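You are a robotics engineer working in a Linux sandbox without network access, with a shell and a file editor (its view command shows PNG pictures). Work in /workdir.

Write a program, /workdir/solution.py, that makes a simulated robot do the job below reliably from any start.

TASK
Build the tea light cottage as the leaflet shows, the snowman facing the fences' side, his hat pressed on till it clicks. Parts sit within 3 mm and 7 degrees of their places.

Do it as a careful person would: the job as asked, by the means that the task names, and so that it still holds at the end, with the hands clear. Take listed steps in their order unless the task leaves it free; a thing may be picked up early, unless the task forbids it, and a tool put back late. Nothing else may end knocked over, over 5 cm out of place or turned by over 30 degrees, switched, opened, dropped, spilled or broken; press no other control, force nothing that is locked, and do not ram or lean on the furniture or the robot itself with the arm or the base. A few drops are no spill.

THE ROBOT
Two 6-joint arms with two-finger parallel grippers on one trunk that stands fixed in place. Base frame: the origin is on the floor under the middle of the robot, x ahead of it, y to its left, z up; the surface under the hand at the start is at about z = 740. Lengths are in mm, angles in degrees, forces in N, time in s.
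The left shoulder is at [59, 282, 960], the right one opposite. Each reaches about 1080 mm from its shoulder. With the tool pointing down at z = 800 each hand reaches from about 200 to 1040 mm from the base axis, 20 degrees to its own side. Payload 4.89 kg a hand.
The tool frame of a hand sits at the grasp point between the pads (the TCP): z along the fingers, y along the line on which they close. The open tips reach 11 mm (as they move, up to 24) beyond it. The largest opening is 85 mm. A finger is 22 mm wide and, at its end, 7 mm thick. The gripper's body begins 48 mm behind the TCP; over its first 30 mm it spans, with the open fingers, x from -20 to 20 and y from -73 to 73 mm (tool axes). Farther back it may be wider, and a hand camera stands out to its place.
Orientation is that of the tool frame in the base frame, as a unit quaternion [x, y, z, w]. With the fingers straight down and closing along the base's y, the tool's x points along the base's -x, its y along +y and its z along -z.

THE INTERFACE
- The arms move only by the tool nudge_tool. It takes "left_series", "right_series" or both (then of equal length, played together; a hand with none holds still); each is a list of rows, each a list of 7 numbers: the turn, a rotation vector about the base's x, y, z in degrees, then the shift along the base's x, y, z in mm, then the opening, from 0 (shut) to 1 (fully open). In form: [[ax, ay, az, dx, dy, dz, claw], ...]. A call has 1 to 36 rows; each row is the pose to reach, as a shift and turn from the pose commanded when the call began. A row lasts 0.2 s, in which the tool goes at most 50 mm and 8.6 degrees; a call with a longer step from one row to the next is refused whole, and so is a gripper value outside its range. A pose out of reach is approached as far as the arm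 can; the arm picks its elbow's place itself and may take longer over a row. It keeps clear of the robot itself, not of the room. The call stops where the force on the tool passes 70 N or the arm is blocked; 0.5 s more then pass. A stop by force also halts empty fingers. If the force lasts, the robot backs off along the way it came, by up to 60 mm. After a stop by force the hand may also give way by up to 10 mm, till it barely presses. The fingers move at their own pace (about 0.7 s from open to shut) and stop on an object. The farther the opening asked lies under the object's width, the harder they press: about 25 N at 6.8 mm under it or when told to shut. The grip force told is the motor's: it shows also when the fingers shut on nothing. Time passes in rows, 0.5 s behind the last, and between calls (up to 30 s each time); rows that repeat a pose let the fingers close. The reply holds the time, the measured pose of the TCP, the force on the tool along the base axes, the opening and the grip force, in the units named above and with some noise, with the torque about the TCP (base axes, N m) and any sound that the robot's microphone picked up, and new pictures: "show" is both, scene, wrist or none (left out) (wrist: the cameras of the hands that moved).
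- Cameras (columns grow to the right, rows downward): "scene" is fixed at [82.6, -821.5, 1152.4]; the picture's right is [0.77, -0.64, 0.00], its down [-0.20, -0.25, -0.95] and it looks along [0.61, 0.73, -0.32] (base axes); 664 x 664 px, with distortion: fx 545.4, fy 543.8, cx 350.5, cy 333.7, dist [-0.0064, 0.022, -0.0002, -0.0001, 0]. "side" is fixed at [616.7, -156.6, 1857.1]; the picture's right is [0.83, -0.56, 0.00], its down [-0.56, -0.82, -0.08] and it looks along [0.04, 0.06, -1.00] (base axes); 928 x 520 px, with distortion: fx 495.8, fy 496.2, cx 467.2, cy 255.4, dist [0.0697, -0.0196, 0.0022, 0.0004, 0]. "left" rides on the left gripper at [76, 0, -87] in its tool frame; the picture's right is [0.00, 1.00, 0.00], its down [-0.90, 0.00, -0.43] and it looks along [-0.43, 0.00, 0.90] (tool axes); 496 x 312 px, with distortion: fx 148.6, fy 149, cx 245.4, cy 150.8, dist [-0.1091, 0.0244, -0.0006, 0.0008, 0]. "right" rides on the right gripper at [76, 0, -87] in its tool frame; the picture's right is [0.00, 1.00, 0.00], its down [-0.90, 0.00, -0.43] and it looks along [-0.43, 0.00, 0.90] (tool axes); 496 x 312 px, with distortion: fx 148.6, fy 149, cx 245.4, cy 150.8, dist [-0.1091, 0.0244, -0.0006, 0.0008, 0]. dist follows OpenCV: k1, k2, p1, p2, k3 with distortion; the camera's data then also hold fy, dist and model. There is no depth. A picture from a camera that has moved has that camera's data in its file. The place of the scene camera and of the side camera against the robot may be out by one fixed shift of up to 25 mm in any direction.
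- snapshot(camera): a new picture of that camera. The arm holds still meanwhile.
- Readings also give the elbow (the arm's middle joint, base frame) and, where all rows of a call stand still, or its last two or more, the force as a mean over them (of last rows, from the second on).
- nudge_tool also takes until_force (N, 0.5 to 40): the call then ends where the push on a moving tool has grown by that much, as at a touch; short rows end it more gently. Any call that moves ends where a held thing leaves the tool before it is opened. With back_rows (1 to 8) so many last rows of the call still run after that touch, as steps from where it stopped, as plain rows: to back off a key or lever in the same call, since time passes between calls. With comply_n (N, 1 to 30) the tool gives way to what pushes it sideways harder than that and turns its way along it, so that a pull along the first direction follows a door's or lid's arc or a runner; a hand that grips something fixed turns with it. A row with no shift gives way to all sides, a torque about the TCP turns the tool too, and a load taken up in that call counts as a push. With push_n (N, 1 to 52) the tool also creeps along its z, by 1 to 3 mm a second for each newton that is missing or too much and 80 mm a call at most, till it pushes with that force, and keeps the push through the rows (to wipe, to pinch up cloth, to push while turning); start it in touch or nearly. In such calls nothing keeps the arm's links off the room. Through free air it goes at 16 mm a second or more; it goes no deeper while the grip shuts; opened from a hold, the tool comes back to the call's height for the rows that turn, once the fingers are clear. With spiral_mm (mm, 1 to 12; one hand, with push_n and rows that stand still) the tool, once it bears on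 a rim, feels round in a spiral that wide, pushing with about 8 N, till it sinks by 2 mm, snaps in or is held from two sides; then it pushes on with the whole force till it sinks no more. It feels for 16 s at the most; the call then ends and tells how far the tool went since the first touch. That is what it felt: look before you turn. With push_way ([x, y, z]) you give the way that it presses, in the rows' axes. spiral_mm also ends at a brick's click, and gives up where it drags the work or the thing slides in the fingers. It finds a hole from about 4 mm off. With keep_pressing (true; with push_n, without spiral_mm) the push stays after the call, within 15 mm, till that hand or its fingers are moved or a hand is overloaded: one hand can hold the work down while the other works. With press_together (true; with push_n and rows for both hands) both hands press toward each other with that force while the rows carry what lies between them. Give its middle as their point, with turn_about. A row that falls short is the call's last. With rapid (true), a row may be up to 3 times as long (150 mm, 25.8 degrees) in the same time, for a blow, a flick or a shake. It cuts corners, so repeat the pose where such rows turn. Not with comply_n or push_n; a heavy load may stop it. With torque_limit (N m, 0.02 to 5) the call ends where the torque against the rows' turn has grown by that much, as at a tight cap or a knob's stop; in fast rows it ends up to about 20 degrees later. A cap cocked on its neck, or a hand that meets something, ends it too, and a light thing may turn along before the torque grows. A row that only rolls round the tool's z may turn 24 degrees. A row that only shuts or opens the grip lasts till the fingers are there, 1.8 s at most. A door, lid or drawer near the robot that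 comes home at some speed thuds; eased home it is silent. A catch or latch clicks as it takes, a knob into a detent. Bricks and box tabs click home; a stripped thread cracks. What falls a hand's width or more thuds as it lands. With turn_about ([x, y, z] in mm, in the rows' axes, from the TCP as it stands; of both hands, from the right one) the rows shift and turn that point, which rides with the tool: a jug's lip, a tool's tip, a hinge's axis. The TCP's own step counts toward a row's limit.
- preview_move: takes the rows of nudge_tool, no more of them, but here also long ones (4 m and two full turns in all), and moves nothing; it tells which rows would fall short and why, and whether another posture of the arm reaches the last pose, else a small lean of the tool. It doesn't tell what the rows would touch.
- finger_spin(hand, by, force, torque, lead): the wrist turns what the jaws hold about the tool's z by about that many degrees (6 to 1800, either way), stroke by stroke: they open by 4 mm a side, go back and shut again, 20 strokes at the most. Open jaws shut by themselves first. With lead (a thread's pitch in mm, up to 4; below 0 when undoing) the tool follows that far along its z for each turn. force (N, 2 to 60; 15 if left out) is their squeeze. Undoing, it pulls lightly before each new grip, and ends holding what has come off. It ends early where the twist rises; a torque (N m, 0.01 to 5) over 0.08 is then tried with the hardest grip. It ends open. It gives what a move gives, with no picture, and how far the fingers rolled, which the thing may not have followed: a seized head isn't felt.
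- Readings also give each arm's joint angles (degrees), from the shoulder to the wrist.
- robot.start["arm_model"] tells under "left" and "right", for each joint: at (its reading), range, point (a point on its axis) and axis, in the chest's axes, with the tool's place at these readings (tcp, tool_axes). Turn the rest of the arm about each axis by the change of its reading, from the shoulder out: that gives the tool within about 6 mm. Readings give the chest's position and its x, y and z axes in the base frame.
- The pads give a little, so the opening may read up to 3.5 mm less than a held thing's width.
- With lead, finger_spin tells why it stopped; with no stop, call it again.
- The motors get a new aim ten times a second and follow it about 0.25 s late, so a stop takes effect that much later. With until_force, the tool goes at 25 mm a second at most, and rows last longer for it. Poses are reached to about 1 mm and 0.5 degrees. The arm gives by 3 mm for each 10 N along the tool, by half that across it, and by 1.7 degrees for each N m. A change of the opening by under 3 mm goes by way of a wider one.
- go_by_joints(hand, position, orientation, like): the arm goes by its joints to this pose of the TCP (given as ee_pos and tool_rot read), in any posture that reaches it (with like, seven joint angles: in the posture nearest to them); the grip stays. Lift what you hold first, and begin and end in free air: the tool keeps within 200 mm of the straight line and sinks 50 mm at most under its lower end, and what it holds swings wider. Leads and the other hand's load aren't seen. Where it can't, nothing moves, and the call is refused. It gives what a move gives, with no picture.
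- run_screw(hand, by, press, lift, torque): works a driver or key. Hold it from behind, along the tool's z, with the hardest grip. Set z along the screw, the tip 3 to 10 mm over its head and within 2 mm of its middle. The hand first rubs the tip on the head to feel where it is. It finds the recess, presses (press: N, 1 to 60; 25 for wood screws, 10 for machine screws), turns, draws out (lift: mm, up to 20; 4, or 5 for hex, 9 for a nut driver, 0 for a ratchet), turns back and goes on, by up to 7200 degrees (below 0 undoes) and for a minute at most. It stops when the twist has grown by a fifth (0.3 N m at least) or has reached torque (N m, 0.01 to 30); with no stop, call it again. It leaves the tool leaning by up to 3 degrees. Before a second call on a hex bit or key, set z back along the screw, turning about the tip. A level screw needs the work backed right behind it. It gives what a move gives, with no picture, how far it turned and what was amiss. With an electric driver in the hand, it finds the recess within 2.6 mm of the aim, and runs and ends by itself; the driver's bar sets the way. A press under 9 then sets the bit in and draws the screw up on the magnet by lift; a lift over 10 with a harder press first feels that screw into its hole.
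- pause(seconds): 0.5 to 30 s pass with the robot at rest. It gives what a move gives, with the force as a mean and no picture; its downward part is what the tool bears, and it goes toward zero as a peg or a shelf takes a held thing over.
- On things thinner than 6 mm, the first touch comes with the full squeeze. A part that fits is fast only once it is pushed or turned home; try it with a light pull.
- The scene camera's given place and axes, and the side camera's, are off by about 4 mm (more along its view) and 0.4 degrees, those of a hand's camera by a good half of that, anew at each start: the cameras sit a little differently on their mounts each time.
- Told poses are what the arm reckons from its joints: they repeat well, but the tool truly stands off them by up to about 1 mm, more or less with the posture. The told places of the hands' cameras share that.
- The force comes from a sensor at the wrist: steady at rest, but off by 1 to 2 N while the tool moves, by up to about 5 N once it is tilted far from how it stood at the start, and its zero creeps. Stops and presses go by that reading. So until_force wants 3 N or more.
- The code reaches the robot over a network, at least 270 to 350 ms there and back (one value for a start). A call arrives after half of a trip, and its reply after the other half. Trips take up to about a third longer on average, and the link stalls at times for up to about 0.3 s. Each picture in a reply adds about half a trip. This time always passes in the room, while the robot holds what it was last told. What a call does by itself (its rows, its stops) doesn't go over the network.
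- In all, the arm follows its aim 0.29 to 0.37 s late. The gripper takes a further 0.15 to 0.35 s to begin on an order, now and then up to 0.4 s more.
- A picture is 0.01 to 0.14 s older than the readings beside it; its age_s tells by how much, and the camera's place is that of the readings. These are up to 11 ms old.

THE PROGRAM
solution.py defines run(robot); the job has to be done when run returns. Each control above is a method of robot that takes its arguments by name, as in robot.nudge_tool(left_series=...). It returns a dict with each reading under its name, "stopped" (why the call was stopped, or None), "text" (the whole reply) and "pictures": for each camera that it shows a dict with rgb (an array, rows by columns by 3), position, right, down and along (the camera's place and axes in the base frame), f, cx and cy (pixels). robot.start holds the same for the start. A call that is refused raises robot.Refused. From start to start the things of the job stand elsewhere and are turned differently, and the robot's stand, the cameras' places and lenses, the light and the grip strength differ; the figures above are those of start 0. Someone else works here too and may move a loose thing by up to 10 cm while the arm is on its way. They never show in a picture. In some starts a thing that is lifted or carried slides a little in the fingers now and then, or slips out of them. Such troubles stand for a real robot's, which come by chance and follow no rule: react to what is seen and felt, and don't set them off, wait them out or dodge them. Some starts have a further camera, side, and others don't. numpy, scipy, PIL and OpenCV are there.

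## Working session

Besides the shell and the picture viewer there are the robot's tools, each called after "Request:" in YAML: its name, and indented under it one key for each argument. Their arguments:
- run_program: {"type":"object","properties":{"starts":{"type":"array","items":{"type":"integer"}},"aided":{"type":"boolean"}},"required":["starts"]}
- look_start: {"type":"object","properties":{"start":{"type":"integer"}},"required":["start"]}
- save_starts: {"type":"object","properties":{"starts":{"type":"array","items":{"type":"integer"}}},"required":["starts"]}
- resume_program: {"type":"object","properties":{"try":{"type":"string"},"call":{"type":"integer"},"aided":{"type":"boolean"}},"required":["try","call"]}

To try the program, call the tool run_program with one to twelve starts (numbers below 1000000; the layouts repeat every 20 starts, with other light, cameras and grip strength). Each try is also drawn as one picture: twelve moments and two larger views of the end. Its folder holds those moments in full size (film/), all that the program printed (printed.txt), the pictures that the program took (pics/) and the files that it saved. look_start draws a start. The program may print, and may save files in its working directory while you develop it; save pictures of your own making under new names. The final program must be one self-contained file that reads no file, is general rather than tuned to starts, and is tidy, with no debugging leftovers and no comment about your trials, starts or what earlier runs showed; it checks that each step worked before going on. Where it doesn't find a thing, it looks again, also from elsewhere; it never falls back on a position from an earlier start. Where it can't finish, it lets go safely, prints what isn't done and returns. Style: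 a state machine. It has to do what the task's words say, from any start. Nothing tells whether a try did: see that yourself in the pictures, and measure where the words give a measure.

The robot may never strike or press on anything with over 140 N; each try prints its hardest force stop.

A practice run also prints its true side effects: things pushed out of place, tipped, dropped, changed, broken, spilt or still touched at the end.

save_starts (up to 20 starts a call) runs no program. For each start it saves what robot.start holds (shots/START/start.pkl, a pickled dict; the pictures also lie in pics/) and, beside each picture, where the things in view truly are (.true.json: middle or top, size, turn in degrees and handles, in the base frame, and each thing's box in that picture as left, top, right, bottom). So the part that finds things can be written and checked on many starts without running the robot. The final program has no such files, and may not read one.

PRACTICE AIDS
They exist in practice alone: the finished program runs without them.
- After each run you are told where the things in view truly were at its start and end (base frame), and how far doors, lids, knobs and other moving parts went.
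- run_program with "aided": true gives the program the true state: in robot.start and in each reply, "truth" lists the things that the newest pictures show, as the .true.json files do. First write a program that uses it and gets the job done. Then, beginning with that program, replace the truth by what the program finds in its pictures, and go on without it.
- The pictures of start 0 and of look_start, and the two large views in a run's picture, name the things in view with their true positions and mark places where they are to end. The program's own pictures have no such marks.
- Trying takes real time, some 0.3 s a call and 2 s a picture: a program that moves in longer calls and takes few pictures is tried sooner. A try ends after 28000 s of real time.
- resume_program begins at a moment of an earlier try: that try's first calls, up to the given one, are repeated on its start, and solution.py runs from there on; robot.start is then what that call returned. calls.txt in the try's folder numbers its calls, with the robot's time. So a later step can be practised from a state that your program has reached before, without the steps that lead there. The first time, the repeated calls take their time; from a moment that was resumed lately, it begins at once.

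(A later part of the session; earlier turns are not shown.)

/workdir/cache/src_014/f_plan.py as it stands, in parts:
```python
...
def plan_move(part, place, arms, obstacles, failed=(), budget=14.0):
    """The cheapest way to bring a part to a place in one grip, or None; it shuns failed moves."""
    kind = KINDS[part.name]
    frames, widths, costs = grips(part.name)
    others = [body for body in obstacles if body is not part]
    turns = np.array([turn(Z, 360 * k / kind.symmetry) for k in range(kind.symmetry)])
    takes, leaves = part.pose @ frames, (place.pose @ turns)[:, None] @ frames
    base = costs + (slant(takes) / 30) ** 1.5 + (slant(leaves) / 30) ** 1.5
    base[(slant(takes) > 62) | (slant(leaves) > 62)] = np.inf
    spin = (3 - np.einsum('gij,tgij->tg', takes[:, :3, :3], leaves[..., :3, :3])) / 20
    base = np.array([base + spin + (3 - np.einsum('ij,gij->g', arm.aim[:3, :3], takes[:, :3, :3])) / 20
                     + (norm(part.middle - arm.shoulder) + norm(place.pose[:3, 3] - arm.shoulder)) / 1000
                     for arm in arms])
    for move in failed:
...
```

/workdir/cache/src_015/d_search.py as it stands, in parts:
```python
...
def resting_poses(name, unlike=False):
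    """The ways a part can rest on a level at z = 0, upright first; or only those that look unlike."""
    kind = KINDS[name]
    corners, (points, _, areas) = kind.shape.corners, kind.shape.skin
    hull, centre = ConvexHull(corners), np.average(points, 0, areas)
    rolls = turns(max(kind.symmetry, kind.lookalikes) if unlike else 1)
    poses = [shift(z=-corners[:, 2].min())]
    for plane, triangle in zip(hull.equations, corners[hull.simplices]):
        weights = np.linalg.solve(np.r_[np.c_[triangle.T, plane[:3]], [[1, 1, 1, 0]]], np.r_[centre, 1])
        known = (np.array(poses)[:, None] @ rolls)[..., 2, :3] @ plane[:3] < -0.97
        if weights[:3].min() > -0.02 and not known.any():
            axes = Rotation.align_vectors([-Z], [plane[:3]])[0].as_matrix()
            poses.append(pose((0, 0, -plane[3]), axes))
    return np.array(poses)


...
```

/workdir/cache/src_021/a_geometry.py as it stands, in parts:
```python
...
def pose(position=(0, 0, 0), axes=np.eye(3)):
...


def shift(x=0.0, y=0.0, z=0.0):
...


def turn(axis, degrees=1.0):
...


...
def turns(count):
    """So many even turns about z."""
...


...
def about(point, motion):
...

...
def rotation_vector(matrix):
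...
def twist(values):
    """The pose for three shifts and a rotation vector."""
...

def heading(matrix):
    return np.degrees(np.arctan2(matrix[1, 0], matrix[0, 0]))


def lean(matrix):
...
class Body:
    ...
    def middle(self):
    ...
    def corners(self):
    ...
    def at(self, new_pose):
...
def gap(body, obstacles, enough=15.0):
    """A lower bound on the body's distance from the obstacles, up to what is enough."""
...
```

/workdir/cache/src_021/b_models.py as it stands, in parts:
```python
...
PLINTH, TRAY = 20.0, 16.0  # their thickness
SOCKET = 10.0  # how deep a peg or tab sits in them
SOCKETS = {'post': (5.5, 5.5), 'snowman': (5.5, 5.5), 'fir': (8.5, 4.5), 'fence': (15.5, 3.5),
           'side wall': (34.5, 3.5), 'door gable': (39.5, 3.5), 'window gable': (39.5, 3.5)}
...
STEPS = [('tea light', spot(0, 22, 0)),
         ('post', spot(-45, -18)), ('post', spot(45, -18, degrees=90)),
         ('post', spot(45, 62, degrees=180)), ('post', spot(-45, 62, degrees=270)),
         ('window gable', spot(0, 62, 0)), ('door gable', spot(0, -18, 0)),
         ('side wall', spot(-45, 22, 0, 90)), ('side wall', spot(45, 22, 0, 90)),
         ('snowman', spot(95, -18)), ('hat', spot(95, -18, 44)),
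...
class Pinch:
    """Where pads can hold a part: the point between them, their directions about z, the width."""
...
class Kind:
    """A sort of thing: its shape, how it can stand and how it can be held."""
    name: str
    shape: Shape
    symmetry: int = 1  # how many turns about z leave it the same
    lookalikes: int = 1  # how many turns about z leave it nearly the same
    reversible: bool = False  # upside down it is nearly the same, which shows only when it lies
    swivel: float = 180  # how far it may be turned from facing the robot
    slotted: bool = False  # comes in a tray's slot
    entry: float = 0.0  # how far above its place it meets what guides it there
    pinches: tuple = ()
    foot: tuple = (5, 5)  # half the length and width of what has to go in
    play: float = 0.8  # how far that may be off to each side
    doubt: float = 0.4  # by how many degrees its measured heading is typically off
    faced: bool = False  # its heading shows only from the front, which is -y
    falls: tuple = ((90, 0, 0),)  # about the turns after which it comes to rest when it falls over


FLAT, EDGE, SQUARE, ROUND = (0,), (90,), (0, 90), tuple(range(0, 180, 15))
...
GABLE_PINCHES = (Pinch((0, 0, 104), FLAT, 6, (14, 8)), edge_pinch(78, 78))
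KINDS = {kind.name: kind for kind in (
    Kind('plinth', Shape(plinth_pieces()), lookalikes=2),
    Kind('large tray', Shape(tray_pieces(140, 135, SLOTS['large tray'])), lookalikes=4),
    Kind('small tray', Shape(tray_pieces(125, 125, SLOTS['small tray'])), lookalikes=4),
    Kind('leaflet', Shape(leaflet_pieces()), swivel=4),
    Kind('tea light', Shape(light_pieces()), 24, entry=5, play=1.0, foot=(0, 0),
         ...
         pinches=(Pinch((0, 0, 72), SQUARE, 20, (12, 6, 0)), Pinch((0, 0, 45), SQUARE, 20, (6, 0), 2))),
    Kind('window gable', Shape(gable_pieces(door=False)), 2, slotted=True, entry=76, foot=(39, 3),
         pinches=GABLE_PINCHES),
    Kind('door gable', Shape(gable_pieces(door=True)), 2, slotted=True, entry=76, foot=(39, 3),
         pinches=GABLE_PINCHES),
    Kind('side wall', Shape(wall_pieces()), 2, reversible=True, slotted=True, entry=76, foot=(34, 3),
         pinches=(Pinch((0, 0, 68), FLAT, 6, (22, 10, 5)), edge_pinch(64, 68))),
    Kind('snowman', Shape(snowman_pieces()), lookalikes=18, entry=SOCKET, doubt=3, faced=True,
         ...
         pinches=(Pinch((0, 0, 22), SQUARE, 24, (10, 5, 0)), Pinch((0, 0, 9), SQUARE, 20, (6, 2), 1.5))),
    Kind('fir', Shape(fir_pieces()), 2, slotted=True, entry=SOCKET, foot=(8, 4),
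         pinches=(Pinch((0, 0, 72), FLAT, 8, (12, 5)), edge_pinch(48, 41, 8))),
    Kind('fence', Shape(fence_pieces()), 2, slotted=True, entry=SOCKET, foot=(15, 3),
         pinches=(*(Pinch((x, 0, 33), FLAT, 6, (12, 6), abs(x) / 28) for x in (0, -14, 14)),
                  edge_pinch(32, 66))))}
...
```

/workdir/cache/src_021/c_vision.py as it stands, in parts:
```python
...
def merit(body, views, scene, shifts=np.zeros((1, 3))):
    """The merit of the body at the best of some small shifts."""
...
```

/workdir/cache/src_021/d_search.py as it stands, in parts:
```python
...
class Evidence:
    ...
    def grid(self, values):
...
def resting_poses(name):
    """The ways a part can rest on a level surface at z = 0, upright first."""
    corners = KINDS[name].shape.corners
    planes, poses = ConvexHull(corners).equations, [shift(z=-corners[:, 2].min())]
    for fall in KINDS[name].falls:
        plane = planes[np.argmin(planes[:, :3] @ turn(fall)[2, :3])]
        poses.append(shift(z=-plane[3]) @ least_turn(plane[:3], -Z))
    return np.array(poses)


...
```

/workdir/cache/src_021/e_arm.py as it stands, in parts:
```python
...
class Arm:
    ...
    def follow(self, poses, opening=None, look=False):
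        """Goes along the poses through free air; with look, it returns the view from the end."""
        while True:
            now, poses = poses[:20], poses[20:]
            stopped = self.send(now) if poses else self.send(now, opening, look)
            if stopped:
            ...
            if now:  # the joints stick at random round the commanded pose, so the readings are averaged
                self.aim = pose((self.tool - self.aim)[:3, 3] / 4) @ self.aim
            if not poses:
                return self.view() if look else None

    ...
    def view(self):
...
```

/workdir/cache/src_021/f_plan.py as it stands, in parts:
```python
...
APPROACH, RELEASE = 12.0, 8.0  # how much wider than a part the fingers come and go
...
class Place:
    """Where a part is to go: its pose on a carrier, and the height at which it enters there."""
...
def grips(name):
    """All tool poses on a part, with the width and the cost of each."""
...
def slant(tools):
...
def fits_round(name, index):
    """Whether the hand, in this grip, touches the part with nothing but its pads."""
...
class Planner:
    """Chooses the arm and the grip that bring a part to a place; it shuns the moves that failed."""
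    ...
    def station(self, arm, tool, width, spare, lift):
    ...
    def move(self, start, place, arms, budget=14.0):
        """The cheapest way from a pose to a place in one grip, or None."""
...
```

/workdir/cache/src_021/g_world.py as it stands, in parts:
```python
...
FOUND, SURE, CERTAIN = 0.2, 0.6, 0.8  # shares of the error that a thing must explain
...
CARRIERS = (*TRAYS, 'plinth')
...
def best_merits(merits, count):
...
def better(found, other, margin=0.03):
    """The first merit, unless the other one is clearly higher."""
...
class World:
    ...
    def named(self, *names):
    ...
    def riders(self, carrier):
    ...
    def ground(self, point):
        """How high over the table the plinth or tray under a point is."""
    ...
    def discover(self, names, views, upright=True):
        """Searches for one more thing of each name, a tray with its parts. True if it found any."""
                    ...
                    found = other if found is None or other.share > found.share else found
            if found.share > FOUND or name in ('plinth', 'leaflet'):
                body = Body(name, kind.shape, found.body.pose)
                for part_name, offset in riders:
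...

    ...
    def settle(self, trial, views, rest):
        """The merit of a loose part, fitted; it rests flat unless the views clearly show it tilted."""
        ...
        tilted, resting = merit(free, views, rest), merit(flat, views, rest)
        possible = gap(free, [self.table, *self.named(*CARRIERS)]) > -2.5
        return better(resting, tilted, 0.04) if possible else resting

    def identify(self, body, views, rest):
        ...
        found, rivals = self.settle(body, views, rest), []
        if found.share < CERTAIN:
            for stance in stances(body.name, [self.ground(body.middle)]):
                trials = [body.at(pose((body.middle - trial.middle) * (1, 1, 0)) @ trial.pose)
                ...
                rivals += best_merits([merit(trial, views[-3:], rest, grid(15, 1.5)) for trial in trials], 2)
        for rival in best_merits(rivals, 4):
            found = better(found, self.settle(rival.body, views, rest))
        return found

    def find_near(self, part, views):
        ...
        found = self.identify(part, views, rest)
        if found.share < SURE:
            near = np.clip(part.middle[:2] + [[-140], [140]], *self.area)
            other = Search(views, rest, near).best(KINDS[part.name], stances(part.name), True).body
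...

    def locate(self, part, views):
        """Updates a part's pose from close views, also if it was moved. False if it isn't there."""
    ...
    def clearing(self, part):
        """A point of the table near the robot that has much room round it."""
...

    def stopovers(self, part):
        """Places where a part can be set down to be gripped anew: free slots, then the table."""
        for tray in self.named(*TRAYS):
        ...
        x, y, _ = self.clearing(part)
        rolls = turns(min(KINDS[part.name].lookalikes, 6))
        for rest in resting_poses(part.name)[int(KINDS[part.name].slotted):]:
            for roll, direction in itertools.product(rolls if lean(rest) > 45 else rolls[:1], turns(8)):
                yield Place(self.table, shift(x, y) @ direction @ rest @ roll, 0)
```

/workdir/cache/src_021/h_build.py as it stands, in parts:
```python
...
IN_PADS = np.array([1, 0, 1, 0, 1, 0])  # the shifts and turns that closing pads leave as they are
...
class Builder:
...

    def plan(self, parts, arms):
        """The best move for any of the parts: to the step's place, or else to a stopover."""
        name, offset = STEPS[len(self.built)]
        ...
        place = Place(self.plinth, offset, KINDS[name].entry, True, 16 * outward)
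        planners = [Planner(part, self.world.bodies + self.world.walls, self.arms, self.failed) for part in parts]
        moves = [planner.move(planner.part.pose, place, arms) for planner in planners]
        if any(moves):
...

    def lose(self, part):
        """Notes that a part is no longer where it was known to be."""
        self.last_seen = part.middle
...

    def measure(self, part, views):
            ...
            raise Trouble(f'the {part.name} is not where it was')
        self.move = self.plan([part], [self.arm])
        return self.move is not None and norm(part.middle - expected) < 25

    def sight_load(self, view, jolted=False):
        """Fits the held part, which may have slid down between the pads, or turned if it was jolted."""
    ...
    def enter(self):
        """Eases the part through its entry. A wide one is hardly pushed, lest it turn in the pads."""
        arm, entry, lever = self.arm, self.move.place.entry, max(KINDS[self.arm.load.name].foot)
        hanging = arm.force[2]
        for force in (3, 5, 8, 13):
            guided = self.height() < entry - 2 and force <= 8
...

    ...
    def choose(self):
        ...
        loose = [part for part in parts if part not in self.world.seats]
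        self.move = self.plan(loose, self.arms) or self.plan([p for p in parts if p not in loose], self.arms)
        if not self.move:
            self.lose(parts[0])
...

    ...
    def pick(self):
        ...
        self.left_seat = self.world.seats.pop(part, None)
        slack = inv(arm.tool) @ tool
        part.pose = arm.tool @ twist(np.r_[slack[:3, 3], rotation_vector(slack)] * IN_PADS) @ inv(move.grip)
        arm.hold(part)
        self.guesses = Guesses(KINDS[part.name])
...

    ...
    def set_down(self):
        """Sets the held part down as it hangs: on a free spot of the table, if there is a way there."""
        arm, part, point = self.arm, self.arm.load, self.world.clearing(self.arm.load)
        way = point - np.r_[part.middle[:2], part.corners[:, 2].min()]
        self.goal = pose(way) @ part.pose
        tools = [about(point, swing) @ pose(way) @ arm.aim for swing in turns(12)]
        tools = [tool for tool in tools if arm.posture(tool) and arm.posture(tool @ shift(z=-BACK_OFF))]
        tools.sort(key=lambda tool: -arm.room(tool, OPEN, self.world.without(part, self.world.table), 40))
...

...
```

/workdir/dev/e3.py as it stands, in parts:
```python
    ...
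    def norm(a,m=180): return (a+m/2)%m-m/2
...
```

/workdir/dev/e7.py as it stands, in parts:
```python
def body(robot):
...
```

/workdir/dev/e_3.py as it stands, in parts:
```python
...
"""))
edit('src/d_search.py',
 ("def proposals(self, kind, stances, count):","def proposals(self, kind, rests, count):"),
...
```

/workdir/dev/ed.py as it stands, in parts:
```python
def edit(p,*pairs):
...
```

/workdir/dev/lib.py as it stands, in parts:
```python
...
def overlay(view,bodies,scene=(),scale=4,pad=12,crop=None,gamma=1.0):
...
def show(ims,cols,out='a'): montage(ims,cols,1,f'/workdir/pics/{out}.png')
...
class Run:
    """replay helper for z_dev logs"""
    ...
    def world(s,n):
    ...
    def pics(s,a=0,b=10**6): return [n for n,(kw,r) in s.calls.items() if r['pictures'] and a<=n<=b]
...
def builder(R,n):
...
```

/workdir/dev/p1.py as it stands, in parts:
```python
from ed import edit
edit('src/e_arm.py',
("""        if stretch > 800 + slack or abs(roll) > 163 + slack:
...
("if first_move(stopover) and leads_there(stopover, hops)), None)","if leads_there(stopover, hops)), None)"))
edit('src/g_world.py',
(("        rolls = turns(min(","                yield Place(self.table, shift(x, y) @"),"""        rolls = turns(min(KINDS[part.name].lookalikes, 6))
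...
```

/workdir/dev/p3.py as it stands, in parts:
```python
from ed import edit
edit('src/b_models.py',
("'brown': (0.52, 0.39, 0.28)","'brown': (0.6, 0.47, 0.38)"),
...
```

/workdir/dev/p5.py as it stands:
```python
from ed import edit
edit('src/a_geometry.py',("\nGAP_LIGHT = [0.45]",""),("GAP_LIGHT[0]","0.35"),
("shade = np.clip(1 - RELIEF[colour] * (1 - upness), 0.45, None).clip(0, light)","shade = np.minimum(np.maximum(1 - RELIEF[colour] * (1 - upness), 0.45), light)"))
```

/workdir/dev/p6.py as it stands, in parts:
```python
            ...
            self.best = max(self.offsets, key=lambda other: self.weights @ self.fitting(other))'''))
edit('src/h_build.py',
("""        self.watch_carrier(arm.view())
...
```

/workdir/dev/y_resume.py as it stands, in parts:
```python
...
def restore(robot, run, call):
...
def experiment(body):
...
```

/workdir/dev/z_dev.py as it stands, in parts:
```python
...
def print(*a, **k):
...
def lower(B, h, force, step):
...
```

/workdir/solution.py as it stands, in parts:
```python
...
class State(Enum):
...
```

```bash
cd /workdir/dev; export OMP_NUM_THREADS=1 OPENBLAS_NUM_THREADS=1; cat > p22.py <<'E'
from ed import edit
edit('src/e_arm.py',
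("                self.aim = pose((self.tool - self.aim)[:3, 3] / 4) @ self.aim\n",
 "                self.aim = self.aim @ twist(untwist(inv(self.aim) @ self.tool) / 4)\n"))
edit('src/a_geometry.py',
("def heading(matrix):", "def untwist(matrix):\n    return np.r_[matrix[:3, 3], rotation_vector(matrix)]\n\n\ndef heading(matrix):"))
edit('src/h_build.py',
("""        slack = inv(arm.tool) @ tool
        part.pose = arm.tool @ twist(np.r_[slack[:3, 3], rotation_vector(slack)] * IN_PADS) @ inv(move.grip)
""","""        part.pose = arm.tool @ twist(untwist(inv(arm.tool) @ tool) * IN_PADS) @ inv(move.grip)
"""),
("""        arm, entry, lever = self.arm, self.move.place.entry, max(KINDS[self.arm.load.name].foot)
        hanging = arm.force[2]
""","""        arm, entry, hanging = self.arm, self.move.place.entry, self.arm.force[2]
        lever = KINDS[arm.load.name].foot[int(abs(arm.grip[0, 1]) > 0.5)]  # across the pads' line
"""))
edit('src/b_models.py',
("""    falls: tuple = ((90, 0, 0),)  # about the turns after which it comes to rest when it falls over
""","""    falls: tuple = ((90, 0, 0),)  # about the turns after which it comes to rest when it falls over
    board: bool = False  # it can also come to stand on its side edge
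"""),
("""slotted=True, entry=76, foot=(39, 3),
         pinches=GABLE_PINCHES),
    Kind('door""","""slotted=True, entry=76, foot=(39, 3),
         board=True, pinches=GABLE_PINCHES),
    Kind('door"""),
("""slotted=True, entry=76, foot=(39, 3),
         pinches=GABLE_PINCHES),
    Kind('side""","""slotted=True, entry=76, foot=(39, 3),
         board=True, pinches=GABLE_PINCHES),
    Kind('side"""),
("""         pinches=(Pinch((0, 0, 68), FLAT""","""         board=True, pinches=(Pinch((0, 0, 68), FLAT"""),
("""entry=SOCKET, foot=(8, 4),
""","""entry=SOCKET, foot=(8, 4), board=True,
"""),
("""entry=SOCKET, foot=(15, 3),
""","""entry=SOCKET, foot=(15, 3), board=True,
"""))
edit('src/d_search.py',
("""    corners = KINDS[name].shape.corners
    planes, poses = ConvexHull(corners).equations, [shift(z=-corners[:, 2].min())]
    for fall in KINDS[name].falls:
""","""    kind = KINDS[name]
    planes, poses = ConvexHull(kind.shape.corners).equations, [shift(z=-kind.shape.corners[:, 2].min())]
    for fall in kind.falls + ((0, 90, 0),) * kind.board:
"""))
edit('src/g_world.py',
("""        rolls = turns(min(KINDS[part.name].lookalikes, 6))
        for rest in resting_poses(part.name)[int(KINDS[part.name].slotted):]:
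""","""        kind = KINDS[part.name]
        rolls = turns(min(kind.lookalikes, 6))
        for rest in resting_poses(part.name)[int(kind.slotted):1 + len(kind.falls)]:
"""),
("""        possible = gap(free, [self.table, *self.named(*CARRIERS)]) > -2.5
        return better(resting, tilted, 0.04) if possible else resting
""","""        raised = shift(z=SOCKET * (free.name in SOCKETS and lean(free.pose) < 50)) @ free.pose
        possible = gap(free.at(raised), [self.table, *self.named(*CARRIERS)]) > -2.5
        found = better(resting, tilted, 0.04) if possible else resting
        built = [body for body in self.riders(*self.named('plinth')) if body in rest]
        return replace(found, share=found.share - 0.2 * (gap(found.body, built) < -2.5))

    def on_top(self, name, views, rest):
        \"\"\"Merits of a part that belongs on top of others, in its place there and askew over it.\"\"\"
        shape, plinth = KINDS[name].shape, self.named('plinth')[0]
        places = [plinth.pose @ offset for other, offset in STEPS if other == name and offset[2, 3] > 0]
        tilts = [pose()] + [turn(way[:3, 0], angle) for way in turns(4) for angle in (20, 45)]
        return [merit(Body(name, shape, place @ about(shape.middle, tilt)), views[-3:], rest, grid(30, 1.5))
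                for place in places for tilt in tilts]
"""),
("""        for rival in best_merits(rivals, 4):
""","""            rivals = best_merits(rivals, 4) + best_merits(self.on_top(body.name, views, rest), 2)
        for rival in rivals:
"""),
("""        if found.share < SURE:
            near =""","""        if found.share < CERTAIN:
            near ="""),
("""            if found.share > FOUND or name in ('plinth', 'leaflet'):
""","""            for other in [] if upright else best_merits(self.on_top(name, views, self.bodies), 1):
                found = better(found, self.settle(other.body, views, self.bodies))
            if found.share > FOUND or name in ('plinth', 'leaflet'):
"""))
E
python3 p22.py; sed -n 58,70p ../src/a_geometry.py
cat > t84.py <<'E'
from lib import *
def tr(p,v):
    c=[t for t in v.truth if p.name.split()[-1] in t['name'] and (p.name in t['name'] or 'gable' not in p.name)]
    if not c: return 'no truth'
    t=min(c,key=lambda t:norm(p.middle-t['centre'])); return f"err {p.middle-t['centre']} lean {lean(p.pose):.0f}/{t['tilt']}"
def look(name,n):
    Q=Run(name); i=[k for k,s in enumerate(Q.states) if s[0]==n and s[1]=='choose'][-1]; m=Q.states[i+1][0]
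    B=builder(Q,n); W=B.world; p=W.part; V=[Q.view(k) for k in Q.pics(n+1,m)][:5]; B.built=[W.bodies[k] for k in W.d['built']]; t=time.time()
    if len(V)>3: W.locate(p,V[:3]); print(name,n,p.name,tr(p,V[0]))
    r=W.locate(p,V); print(name,n,p.name,r,f'sh{merit(p,V,W.bodies).share:.2f}',tr(p,V[0]),f'{time.time()-t:.0f}s',end=' ')
    mv=B.plan([p],B.arms); print(mv and (round(mv.cost,1),mv.place.final,mv.width,slant(p.pose@mv.grip).round(),slant(mv.place.pose@mv.grip).round()),flush=True)
def search(name,n):
    Q=Run(name); i=[k for k,s in enumerate(Q.states) if s[0]==n and s[1]=='search'][-1]; a=Q.states[i-1][0]
    W=Q.world(a+1); V=[Q.view(k) for k in Q.pics(a+1,n)][-3:]; nm=STEPS[len(W.d['built'])][0]; t=time.time()
    r=W.discover([nm],V,upright=False); print(name,n,'search',nm,r,r and tr(W.bodies[-1],V[0]),r and f'sh{merit(W.bodies[-1],V,W.bodies).share:.2f}',f'{time.time()-t:.0f}s',flush=True)
if __name__=='__main__':
  for a in sys.argv[1:]:
    k,name,n=a.split(':'); (look if k=='l' else search)(name,int(n))
E
(python3 t84.py s:021_start40:363 l:021_start40:363 s:021_start39:367 l:021_start39:367 s:021_start44:205 l:021_start44:205 > /tmp/a.txt 2>&1 & python3 t84.py l:021_start53:388 s:021_start53:417 l:021_start53:417 l:021_start46:421 l:021_start46:429 l:021_start52:402 l:021_start52:418 l:021_start39:701 > /tmp/b.txt 2>&1; wait); cat /tmp/a.txt /tmp/b.txt
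```

```text
def rotation_vector(matrix):
    return Rotation.from_matrix(matrix[:3, :3]).as_rotvec(degrees=True)


def twist(values):
    """The pose for three shifts and a rotation vector."""
    return pose(values[:3]) @ turn(values[3:])


def untwist(matrix):
    return np.r_[matrix[:3, 3], rotation_vector(matrix)]


021_start40 363 search roof True err [ 0.48 -0.82  0.78] lean 0/0 sh0.94 9s
021_start40 363 roof err [ 0.5  -0.96  0.55] lean 0/0
021_start40 363 roof True sh0.94 err [ 0.36 -1.18  0.22] lean 0/0 16s (np.float64(1.4), True, np.int64(14), np.float64(0.0), np.float64(0.0))
021_start39 367 search roof True err [-12.18  20.15  -4.45] lean 3/25 sh0.90 10s
021_start39 367 roof err [-5.5  19.94 -4.08] lean 4/25
021_start39 367 roof True sh0.73 err [ -4.73  24.97 -12.72] lean 41/25 77s (np.float64(2.9), True, np.int64(14), np.float64(41.0), np.float64(0.0))
021_start44 205 search window gable True err [ 0.2  13.18 -3.  ] lean 90/87 sh0.85 4s
021_start44 205 window gable err [ 0.11 -0.48 -0.04] lean 88/87
021_start44 205 window gable True sh0.92 err [ 0.1  -0.32 -0.03] lean 87/87 12s (np.float64(5.3), True, np.int64(6), np.float64(27.0), np.float64(60.0))
021_start53 388 fir True sh0.85 err [-0.53  0.16  4.29] lean 14/16 7s (np.float64(1.9), True, np.int64(8), np.float64(14.0), np.float64(0.0))
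021_start53 417 search fir True err [0.41 0.52 0.33] lean 122/122 sh0.81 4s
021_start53 417 fir True sh0.86 err [0.19 0.49 0.42] lean 123/122 8s None
021_start46 421 fir True sh0.82 err [ 3.28  1.11 -1.01] lean 19/21 7s (np.float64(2.2), True, np.int64(8), np.float64(19.0), np.float64(0.0))
021_start46 429 fir True sh0.80 err [4.13 1.55 0.09] lean 41/38 8s None
021_start52 402 side wall True sh0.92 err [-0.15  0.19  0.85] lean 10/9 0s (np.float64(1.5), True, np.int64(6), np.float64(10.0), np.float64(0.0))
021_start52 418 side wall True sh0.92 err [-0.35 -0.55  0.31] lean 5/5 0s (np.float64(1.4), True, np.int64(6), np.float64(5.0), np.float64(0.0))
021_start39 701 fence True sh0.55 err [-1.53  0.56  1.48] lean 11/9 11s (np.float64(3.3), True, np.int64(6), np.float64(11.0), np.float64(0.0))
```

```bash
cd /workdir/dev; export OMP_NUM_THREADS=1 OPENBLAS_NUM_THREADS=1; cat > t85.py <<'E'
from t84 import *
ims=[]
for name,n in (('021_start46',429),('021_start53',417)):
    Q=Run(name); i=[k for k,s in enumerate(Q.states) if s[0]==n and s[1]=='choose'][-1]; m=Q.states[i+1][0]
    B=builder(Q,n); W=B.world; p=W.part; V=[Q.view(k) for k in Q.pics(n+1,m)][:5]; B.built=[W.bodies[k] for k in W.d['built']]
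    W.locate(p,V); ims+=[overlay(v,[p],W.bodies,scale=380,pad=25) for v in V[:3]]
    P=Planner(p,W.bodies+W.walls,B.arms,[]); fr,wd,cs=grips(p.name)
    for a in B.arms:
        print([(int(wd[g]),int(slant(p.pose@fr[g])),round(c,1)) for g in range(len(fr)) if slant(p.pose@fr[g])<62 for c in [P.station(a,p.pose@fr[g],wd[g],APPROACH,shift(z=45))] if c<99 and fits_round(p.name,g)])
    print([(b.name,b.middle,lean(b.pose)) for b in W.named('fir')],[(t['centre'],t['tilt']) for t in V[0].truth if 'fir' in t['name']])
show(ims,3)
E
python3 t85.py; cat t60.py; grep -n "no way to grip" ../runs/0{16,17,18,19,20,21}*/dev.txt | cut -c1-140 | awk -F: '{print $1, $4}' | uniq -c
```

```text
[(41, 38, np.float64(0.6)), (41, 38, np.float64(0.6)), (41, 38, np.float64(0.6)), (41, 38, 0.0), (41, 38, 0.0), (41, 38, 0.0), (41, 30, 0.0), (41, 30, 0.0), (41, 30, 0.0), (41, 32, 0.0), (41, 32, 0.0), (41, 32, 0.0)]
[(8, 52, np.float64(0.1)), (8, 52, np.float64(0.1)), (8, 52, np.float64(0.1)), (8, 52, np.float64(0.1)), (41, 32, np.float64(0.1)), (41, 32, np.float64(0.1)), (41, 32, np.float64(0.1)), (41, 32, np.float64(0.0)), (41, 32, np.float64(0.0)), (41, 32, 0.0)]
[('fir', array([ 745.7 , -223.14,  760.11]), np.float64(90.0000000077321)), ('fir', array([ 784.13, -163.45,  795.09]), np.float64(41.453722914711314))] [([780.0, -165.0, 795.0], 38), ([745.0, -223.0, 760.0], 90)]
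[(8, 2, np.float64(1.4)), (8, 2, np.float64(0.5)), (8, 17, np.float64(0.5)), (8, 17, 0.0), (8, 2, np.float64(0.8)), (8, 2, 0.0), (8, 12, np.float64(1.3)), (8, 12, 0.0), (8, 27, np.float64(1.0))]
[(8, 2, np.float64(0.8)), (8, 2, 0.0), (8, 17, 0.0), (8, 17, 0.0), (8, 2, np.float64(0.8)), (8, 2, 0.0), (8, 12, np.float64(1.3)), (8, 12, 0.0), (8, 27, np.float64(1.0))]
[('fir', array([718.6 , -80.19, 800.29]), np.float64(0.13563789567929418)), ('fir', array([455.19, -84.51, 767.42]), np.float64(122.66697234429844))] [([455.0, -85.0, 767.0], 122), ([718.0, -80.0, 799.0], 0)]
"""planning over random stances"""
from t59 import *
from collections import Counter
def anytake(B,part):
    frames,widths,costs=grips(part.name); takes=part.pose@frames
    for arm in B.arms:
        obst=B.world.without(part)+B.world.walls+[arm.parked_partner]
        for g in np.flatnonzero(slant(takes)<=62):
            t=takes[g]
            if arm.posture(t) and Planner(part,obst,[],[]).station_cost(arm,t,widths[g],APPROACH,shift(z=BACK_OFF))<np.inf and fits_round(part.name,g): return True
    return False
def trial(R,step,k,rng):
    n=[n for n,s,d in R.states if s=='choose' and len(d['built'])==step][0]
    B=builder(R,n); W=B.world; B.built=[None]*step; name=STEPS[step][0]
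    built=[W.bodies[i] for i in W.d['built']]
    part=[b for b in W.named(name) if b not in built][0]; W.seats.pop(part,None); rest=W.without(part,W.table)+W.walls
    for a in B.arms: a.aim=a.parking
    while True:
        x,y=rng.uniform(W.area[0]+40,np.minimum(W.area[1]-40,(960,520))); st=resting_poses(name)[k]@turns(KINDS[name].lookalikes)[rng.integers(KINDS[name].lookalikes)]
        part.pose=shift(x,y,TABLE_Z+W.ground((x,y))+.1)@turn(Z,rng.uniform(0,360))@st
        if gap(part,rest)>-0.1 and gap(part,[b for b in rest if b.name not in CARRIERS])>2: break
    start=part.pose; t=time.time()
    if not anytake(B,part): return 'N',start,0
    for m in range(1,6):
        mv=B.plan([part],B.arms)
        if not mv: return f'x{m}',start,time.time()-t
        if mv.place.final: return str(m),start,time.time()-t
        part.pose=mv.place.pose
    return 'loop',start,time.time()-t
if __name__=='__main__':
    RS=[Run(n) for n in('015_start11','015_start17','015_start18','014_start15')]
    for R in RS:
        for kw,r in R.calls.values(): r['pictures']=None
    rng=np.random.default_rng(int(sys.argv[1])); N=int(sys.argv[2])
    for step in map(int,sys.argv[3:]):
        name=STEPS[step][0]
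        for k,st in enumerate(resting_poses(name)):
            res=[trial(RS[i%4],step,k,rng) for i in range(N)]
            print(f'{name:12} l{lean(st):3.0f}',dict(sorted(Counter(r[0] for r in res).items())),f'max {max(r[2] for r in res):.0f}s',[(r[0],*r[1][:3,3].astype(int).tolist()) for r in res if not r[0].isdigit()][:5],flush=True)
      1 ../runs/016_start19/dev.txt  there is no way to grip the chimney.
      1 ../runs/017_start22/dev.txt  there is no way to grip the fence.
      3 ../runs/018_start27/dev.txt  there is no way to grip the side wall.
      1 ../runs/021_start39/dev.txt  there is no way to grip the chimney.
      1 ../runs/021_start46/dev.txt  there is no way to grip the snowman.
     12 ../runs/021_start46/dev.txt  there is no way to grip the fir.
      1 ../runs/021_start53/dev.txt  there is no way to grip the fir.
```

View /workdir/pics/a.png

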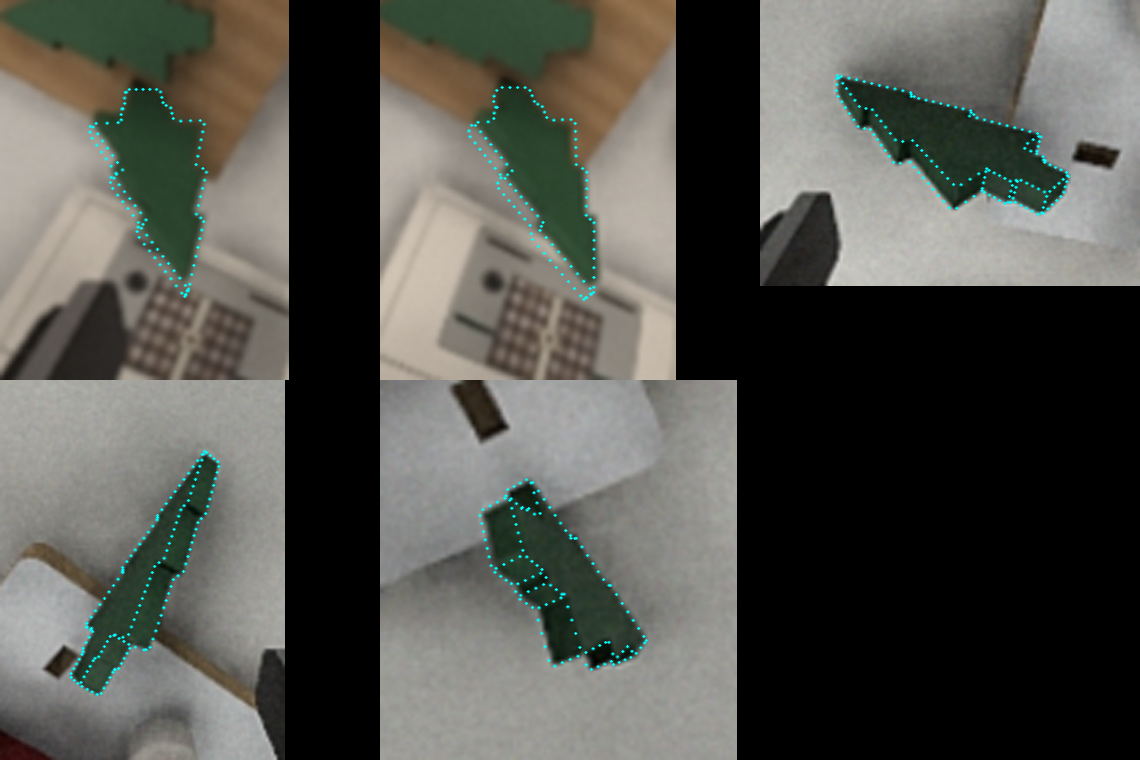

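```bash
cd /workdir/dev; export OMP_NUM_THREADS=1 OPENBLAS_NUM_THREADS=1; cat > p23.py <<'E'
from ed import edit
edit('src/g_world.py',
("""    def stopovers(self, part):
""","""    def way_out(self, part):
        \"\"\"The shift that brings a part, turned as it is, down on a free spot of the table.\"\"\"
        return self.clearing(part) - np.r_[part.middle[:2], part.corners[:, 2].min()]

    def stopovers(self, part):
"""),
("""            rivals = best_merits(rivals, 4) + best_merits(self.on_top(body.name, views, rest), 2)
""","""            rivals = best_merits(rivals, 4)
            if self.ground(body.middle) == PLINTH:
                rivals += best_merits(self.on_top(body.name, views, rest), 2)
"""))
edit('src/h_build.py',
("""    def plan(self, parts, arms):
""","""    def planner(self, part):
        return Planner(part, self.world.bodies + self.world.walls, self.arms, self.failed)

    def plan(self, parts, arms):
"""),
("""        planners = [Planner(part, self.world.bodies + self.world.walls, self.arms, self.failed) for part in parts]
""","""        planners = [self.planner(part) for part in parts]
"""),
("""    def lose(self, part):
""","""    def lift_out(self, part, arms):
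        \"\"\"A move to a free spot, where a loose part that lies awkwardly can settle otherwise; or None.\"\"\"
        table, way = self.world.table, self.world.way_out(part)
        if part in self.world.seats or norm(way) < 10:
            return None
        return self.planner(part).move(part.pose, Place(table, inv(table.pose) @ pose(way) @ part.pose, 0), arms)

    def lose(self, part):
"""),
("""        self.move = self.plan([part], [self.arm])
""","""        self.move = self.plan([part], [self.arm])
        if not self.move and not self.plan([part], self.arms):
            self.move = self.lift_out(part, [self.arm])
"""),
("""        self.move = self.plan(loose, self.arms) or self.plan([p for p in parts if p not in loose], self.arms)
""","""        self.move = (self.plan(loose, self.arms) or self.plan([p for p in parts if p not in loose], self.arms)
                     or self.lift_out(parts[0], self.arms))
"""),
("""        arm, part, point = self.arm, self.arm.load, self.world.clearing(self.arm.load)
        way = point - np.r_[part.middle[:2], part.corners[:, 2].min()]
        self.goal = pose(way) @ part.pose
        tools = [about(point, swing) @ pose(way) @ arm.aim for swing in turns(12)]
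""","""        arm, part, way = self.arm, self.arm.load, self.world.way_out(self.arm.load)
        self.goal = pose(way) @ part.pose
        tools = [about(part.middle + way, swing) @ pose(way) @ arm.aim for swing in turns(12)]
"""))
E
python3 p23.py; sed -i 's/mv=B.plan(\[p\],B.arms);/mv=B.plan([p],B.arms) or B.lift_out(p,B.arms);/' t84.py;  python3 t84.py l:021_start53:417 l:021_start46:429 l:021_start46:416 l:021_start46:438; cat y_resume.py e7.py; cat fuzz.py; cat ../mkfuzz.sh; grep -n "=== 5\|=== 6" ../runs/021_start52/dev.txt ../runs/017_start22/dev.txt | head -20; sed -n 140,150p ../runs/021_start52/dev.txt | cut -c1-150
```

```text
021_start53 417 fir True sh0.86 err [0.19 0.49 0.42] lean 123/122 8s (np.float64(1.8), False, np.int64(8), np.float64(3.0), np.float64(3.0))
021_start46 429 fir True sh0.80 err [4.13 1.55 0.09] lean 41/38 7s (np.float64(5.4), False, np.int64(8), np.float64(53.0), np.float64(32.0))
021_start46 416 fir True sh0.95 err [ 0.7  -0.14  0.11] lean 90/90 7s None
021_start46 438 fir True sh0.86 err [-0.18  0.47  0.68] lean 96/96 9s None

# ======== DEV: rebuild the Builder from a logged moment ========
def restore(robot, run, call):
    L = pickle.load(open(f'/workdir/runs/{run}/log.pkl', 'rb'))
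    d = [x for x in L if x[0] == 'state' and x[1] <= call][-1][3]
    start = dict(L[0][3]); start.update({k: v for k, v in robot.start.items() if k != 'pictures'})
    fake = dict(right=(1, 0, 0), down=(0, 1, 0), along=(0, 0, 1), position=(0, 0, 0))
    start['pictures'] = dict(left=fake, right=fake)
    spy = Spy(robot); spy.start = start; spy.n = call
    LOG.append(('start', 0, None, L[0][3]))
    B = Builder(spy); W = B.world; BB.append(B)
    W.bodies += [Body(nm, KINDS[nm].shape, p.copy()) for nm, p in d['bodies'][1:]]
    W.area = d['area']; W.enclose(); B.surveyed = True
    W.seats = {W.bodies[i]: (W.bodies[c], o) for i, (c, o) in d['seats'].items()}
    B.built = [W.bodies[i] for i in d['built']]
    for a in B.arms:
        a.camera.mount, a.camera.white = d['cams'][a.side]
        a.opening = OPEN if a.width > 84 else a.width
        if a.side == d['side']: B.arm = a
    if d['part'] is not None and B.arm.reply[B.arm.side + '_gripper_force'] > 5:
        part, a = W.bodies[d['part']], B.arm
        a.hold(part); a.grip, a.first_grip, a.opening = d['grip'], d['first_grip'], 0
        a.read(start)
        name, offset = STEPS[len(B.built)]
        outward = unit((offset[:3, 3] - STEPS[0][1][:3, 3]) * (1, 1, 0))
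        B.move = Move(part, Place(B.plinth, d['offset'], KINDS[name].entry, True, 16 * outward), a, a.grip, a.width, 0)
        B.goal, B.guesses = d['goal'], Guesses(KINDS[name])
    LOG.append(('state', call, 'restore', snapshot_state(B)))
    return B
def experiment(body):
    def run(robot):
        try: body(robot)
        except Exception: say(traceback.format_exc()); print(traceback.format_exc()[-600:])
        finally: pickle.dump(LOG, open('log.pkl', 'wb'))
    return run
def body(robot):
    B = restore(robot, '018_start27', 217)
    L = pickle.load(open('/workdir/runs/018_start27/log.pkl', 'rb'))
    d = [x for x in L if x[0] == 'state' and x[1] <= 212][-1][3]; c, o = d['seats'][d['part']]
    B.left_seat = B.world.bodies[c], o
    state = State.CARRY
    while len(B.built) < 10 and state is not State.FINISH:
        try: state = getattr(B, state.name.lower())()
        except Trouble as t:
            print(t); B.attempts += 1; state = State.RECOVER
run = experiment(body)
# practice harness: lets a carried part go at a random point of its way
_travel = Arm.travel; _FZ = {}
def _ftravel(arm, goal, obstacles, look=False):
    B = BB[0]
    if 'rng' not in _FZ: _FZ['rng'] = np.random.default_rng(int(abs(arm.robot.start['pictures']['left']['f']) * 1000 + abs(arm.robot.start['left_ee_pos'][0]) * 10))
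    rng, step = _FZ['rng'], len(B.built)
    if arm.load and step not in _FZ:
        _FZ[step] = 1
        if rng.random() < {'post': 0.08, 'roof': 0.8, 'tea light': 0.5, 'hat': 0.5, 'snowman': 0.4, 'chimney': 0.4}.get(arm.load.name, 0.35):
            poses = arm.route(goal, obstacles)
            if poses:
                k = min(int(rng.uniform(0.2, 1.0) * len(poses)) + 1, len(poses))
                arm.follow(poses[:k]); say(f'  FUZZ drop {arm.load.name} at {k}/{len(poses)} {arm.load.middle}')
                load, arm.load = arm.load, None
                arm.send([], arm.width + 25); arm.send([]); arm.load = load; arm.send([], 0)
    return _travel(arm, goal, obstacles, look)
Arm.travel = _ftravel
#!/bin/bash
cd /workdir; cat src/*.py dev/z_dev.py > solution.py; echo "exec(open('/workdir/dev/fuzz.py').read())" >> solution.py; wc -l solution.py
../runs/021_start52/dev.txt:126:c129 choose->LOOK 0s === 5 window gable left cost 1.4 final True
../runs/021_start52/dev.txt:134:c145 choose->LOOK 3s === 5 window gable left cost 9.5 final False
../runs/021_start52/dev.txt:226:c225 choose->LOOK 0s === 5 window gable left cost 2.3 final True
../runs/021_start52/dev.txt:261:c245 choose->LOOK 0s === 6 door gable left cost 1.6 final True
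../runs/021_start52/dev.txt:464:c350 choose->LOOK 0s === 6 door gable left cost 3.3 final True
../runs/017_start22/dev.txt:190:c192 choose->LOOK 0s === 5 window gable left cost 2.1 final True
../runs/017_start22/dev.txt:240:c238 choose->LOOK 0s === 6 door gable left cost 1.5 final True
../runs/017_start22/dev.txt:247:c250 choose->LOOK 1s === 6 door gable left cost 9.6 final False
../runs/017_start22/dev.txt:369:c361 choose->LOOK 0s === 6 door gable right cost 1.4 final True
    load foot[2.6 0.4 2.1] rot[-0.2  0.2 -0.2] [err [-0.   0.2  0.8] yaw 0 tilt 0/1]
    place d[ 0.3 -0.4 -0.2] q0.90
    load foot[2.5 0.5 2.3] rot[-0.3  0.  -0.3] [err [0.1 0.7 0.5] yaw 0 tilt 0/1]
    place d[ 0.9 -0.1 -0.3] q0.93
    c162 [3] z838.9 F[2.2, 0.4, 3.1] T[-0.09, 0.36, 0.02] w77.6 F-STOP 
      landed [-0.2 -0.9  9.6] -0.0 f3
c163 seat->ALIGN 0s height 15.8 side [ 0.5 -0.2] -0.1
    load foot[2.4 0.5 2.4] rot[-0.3 -0.  -0.3] [err [-0.5  0.   0.7] yaw 0 tilt 0/1]
    place d[ 0.9  0.2 -0.2] q0.90
    c166 [3] z839.1 F[2.7, 0.8, 2.9] T[-0.11, 0.38, -0.02] w77.6 F-STOP 
      landed [ 0.3 -1.4  9.8] -0.1 f3
```

```bash
cd /workdir; cat > dev/e8.py <<'E'
def body(robot):
    B = restore(robot, '021_start52', 145)
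    state = State.CHOOSE
    while len(B.built) < 6 and state is not State.FINISH:
        try: state = getattr(B, state.name.lower())()
        except Trouble as t:
            print(t); B.attempts += 1; state = State.RECOVER
            if B.attempts > 2: break
run = experiment(body)
E
cat src/*.py dev/z_dev.py dev/y_resume.py dev/e8.py > solution.py; sed -n 143,147p runs/021_start52/calls.txt | cut -c1-200
```

```text
143 518.4 s nudge_tool
144 523.4 s nudge_tool
145 528.3 s nudge_tool
146 541.0 s nudge_tool
147 545.6 s nudge_tool
```

Request:
resume_program:
  try: "021_start52"
  call: 145
  aided: true

```text
start 52: the program ran to its end; ended at 695 s after 46 calls; force stops 0; side effects: none; picture: runs/022_start52/film.png
truly, at the start (base frame, mm): cottage plinth middle [559.0, 15.0, 752.0], turned 7.0 degrees; battery tea light middle [549.0, -378.0, 773.0], turned 55.0 degrees; grooved corner post middle [547.0, 382.0, 789.0], turned -83.0 degrees; grooved corner post middle [555.0, 321.0, 789.0], turned -83.0 degrees; grooved corner post middle [563.0, 259.0, 789.0], turned -83.0 degrees; grooved corner post middle [570.0, 198.0, 789.0], turned -83.0 degrees; door gable middle [730.0, 251.0, 807.0], turned -83.0 degrees; window gable middle [715.0, 370.0, 807.0], turned -83.0 degrees; cottage side wall middle [656.0, 242.0, 785.0], turned -83.0 degrees; standing fir middle [776.0, -200.0, 796.0], turned -90.0 degrees; picket fence middle [656.0, -200.0, 768.0], turned -90.0 degrees; cottage side wall middle [640.0, 361.0, 785.0], turned -83.0 degrees; standing fir middle [716.0, -200.0, 796.0], turned -90.0 degrees; picket fence middle [601.0, -200.0, 768.0], turned -90.0 degrees; gingham roof middle [737.0, -397.0, 791.0],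 turned 90.0 degrees; red chimney middle [818.0, -274.0, 754.0], turned 113.0 degrees
truly, at the end (base frame, mm): cottage plinth middle [559.0, 15.0, 752.0], turned 7.0 degrees; battery tea light middle [557.0, 37.0, 777.0], turned 53.0 degrees; grooved corner post middle [517.0, -8.0, 792.0], turned 7.0 degrees; grooved corner post middle [606.0, 3.0, 792.0], turned 98.0 degrees; grooved corner post middle [596.0, 82.0, 792.0], turned -172.0 degrees; grooved corner post middle [507.0, 71.0, 792.0], turned -82.0 degrees; door gable middle [730.0, 251.0, 807.0], turned -83.0 degrees; window gable middle [770.0, 377.0, 756.0], turned -83.0 degrees; cottage side wall middle [661.0, 242.0, 785.0], turned -83.0 degrees; standing fir middle [776.0, -200.0, 796.0], turned -90.0 degrees; picket fence middle [656.0, -200.0, 768.0], turned -90.0 degrees; cottage side wall middle [640.0, 361.0, 785.0], turned -83.0 degrees; standing fir middle [716.0, -200.0, 796.0], turned -90.0 degrees; picket fence middle [601.0, -200.0, 768.0], turned -90.0 degrees; gingham roof middle [737.0, -397.0, 791.0], turned 90.0 degrees; red chimney middle [818.0, -274.0, 754.0], turned 113.0 degrees
nothing carries the window gable
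the window gable is not in its place
the window gable lies otherwise than it seemed
```

```bash
cd /workdir; cut -c1-170 runs/022_start52/dev.txt
```

```text
c145 choose->LOOK 2s === 5 window gable left cost 9.5 final False
    settle window gable sh0.93 [616.7 194.8 759.3] 42 l87
    settle window gable sh0.93 [616.8 194.7 759.3] 42 l88
c152 look->PICK 4s [616.8 194.7 759.3] l88 [err [ 0.3  0.2 -0.2] yaw -0 tilt 88/88] slant 43 w78
    strayed False sh0.94
c157 pick->CARRY 0s w 77.6
    load foot[3.5 0.5 2.2] rot[-0.3  0.3 -0.2] [err [-0.5  0.4  0.6] yaw 1 tilt 0/1]
    place d[ 0.7 -0.2 -0.1] q0.87
    load foot[2.7 0.5 2.6] rot[-0.3  0.  -0.3] [err [0.  0.7 0.2] yaw 1 tilt 0/1]
    place d[ 1.1 -0.  -0.2] q0.91
    c162 [3] z840.1 F[1.9, 1.2, 3.3] T[-0.15, 0.42, -0.07] w77.6 F-STOP 
      landed [ 0.3  0.3 10.6] 0.3 f3
    c163 [5] z840.1 F[1.6, 0.6, 3.5] T[-0.09, 0.35, -0.01] w77.6 F-STOP 
      landed [ 0.1 -0.1 10.6] 0.3 f5
    c164 [8] z840.0 F[1.2, 0.3, 3.6] T[-0.03, 0.36, 0.0] w77.6 F-STOP 
      landed [ 0.1  0.  10.6] 0.3 f8
    c165 [13] z839.9 F[1.3, 0.9, 2.9] T[-0.09, 0.31, -0.07] w77.6 F-STOP 
      landed [ 0.3  0.1 10.4] -0.2 f13
c166 seat->ALIGN 0s height 16.0 side [ 0.4 -0.1] -0.2
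    load foot[2.6 0.4 2.4] rot[-0.3  0.  -0.3] [err [0.4 0.1 0.1] yaw -0 tilt 0/2]
    place d[ 1.  -0.1 -0.2] q0.89
    c169 [3] z840.1 F[1.7, 0.7, 2.7] T[-0.01, 0.34, -0.05] w77.6 F-STOP 
      landed [-0.6 -0.5 10.7] 0.2 f3
    c170 [5] z839.9 F[1.1, 0.5, 3.2] T[-0.05, 0.31, -0.05] w77.6 F-STOP 
      landed [-0.6 -0.4 10.6] 0.2 f5
    c171 [8] z839.8 F[1.5, 0.5, 3.4] T[-0.04, 0.39, -0.04] w77.6 F-STOP 
      landed [-0.4 -0.5 10.5] 0.3 f8
c175 recover->CARRY 0s nothing carries the window gable
    load foot[-1.3  0.4 -1.6] rot[-0.3  0.1 -0.3] [err [ -0.4  -0.1 -19. ] yaw 0 tilt 0/3]
    place d[ 0.6 -0.6 -0.2] q0.91
    load foot[-1.4  0.4 -1.5] rot[-0.3  0.  -0.3] [err [ -0.9  -0.1 -19. ] yaw -0 tilt 0/3]
    place d[ 0.9 -0.  -0.2] q0.91
    c180 [6] z814.9 F[1.1, 0.5, 3.0] T[-0.07, 0.27, -0.03] w77.6 F-STOP 
      landed [-0.6  0.1 -8.9] -0.3 f6
c180 seat->CHECK 0s height -8.9 side [-0.6  0.1] -0.3
    place d[ 0.6  0.4 -0.1] q0.99
    placed window gable d2.1 a1.4 [-1.1 -1.8  1.9] [-1.   0.7 -0.7] q0.12
    in_place False sh-2.74
    place d[ 0.3  0.1 -0.2] q0.78
    placed window gable d4.1 a3.6 [-1.4  7.2 -2.1] [3.5 1.1 0.1] q0.18
    in_place False sh-2.74
c187 recover->CHOOSE 0s the window gable is not in its place
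c187 choose->LOOK 0s === 5 window gable left cost 2.2 final True
    settle window gable sh0.44 [714.3 370.6 745.8] 94 l6
    settle window gable sh0.70 [801.6 382.2 758.8] -81 l90
    settle window gable sh0.37 [720.1 376.4 746.1] 87 l0
    settle window gable sh0.37 [720.1 376.4 746.1] -93 l0
    settle window gable sh0.32 [787.9 369.3 794.9] 129 l90
    best window gable sh0.94 g7429 [710.3 369.5 766. ] l100 3s
    settle window gable sh0.94 [710.4 369.4 766.4] 97 l100
```

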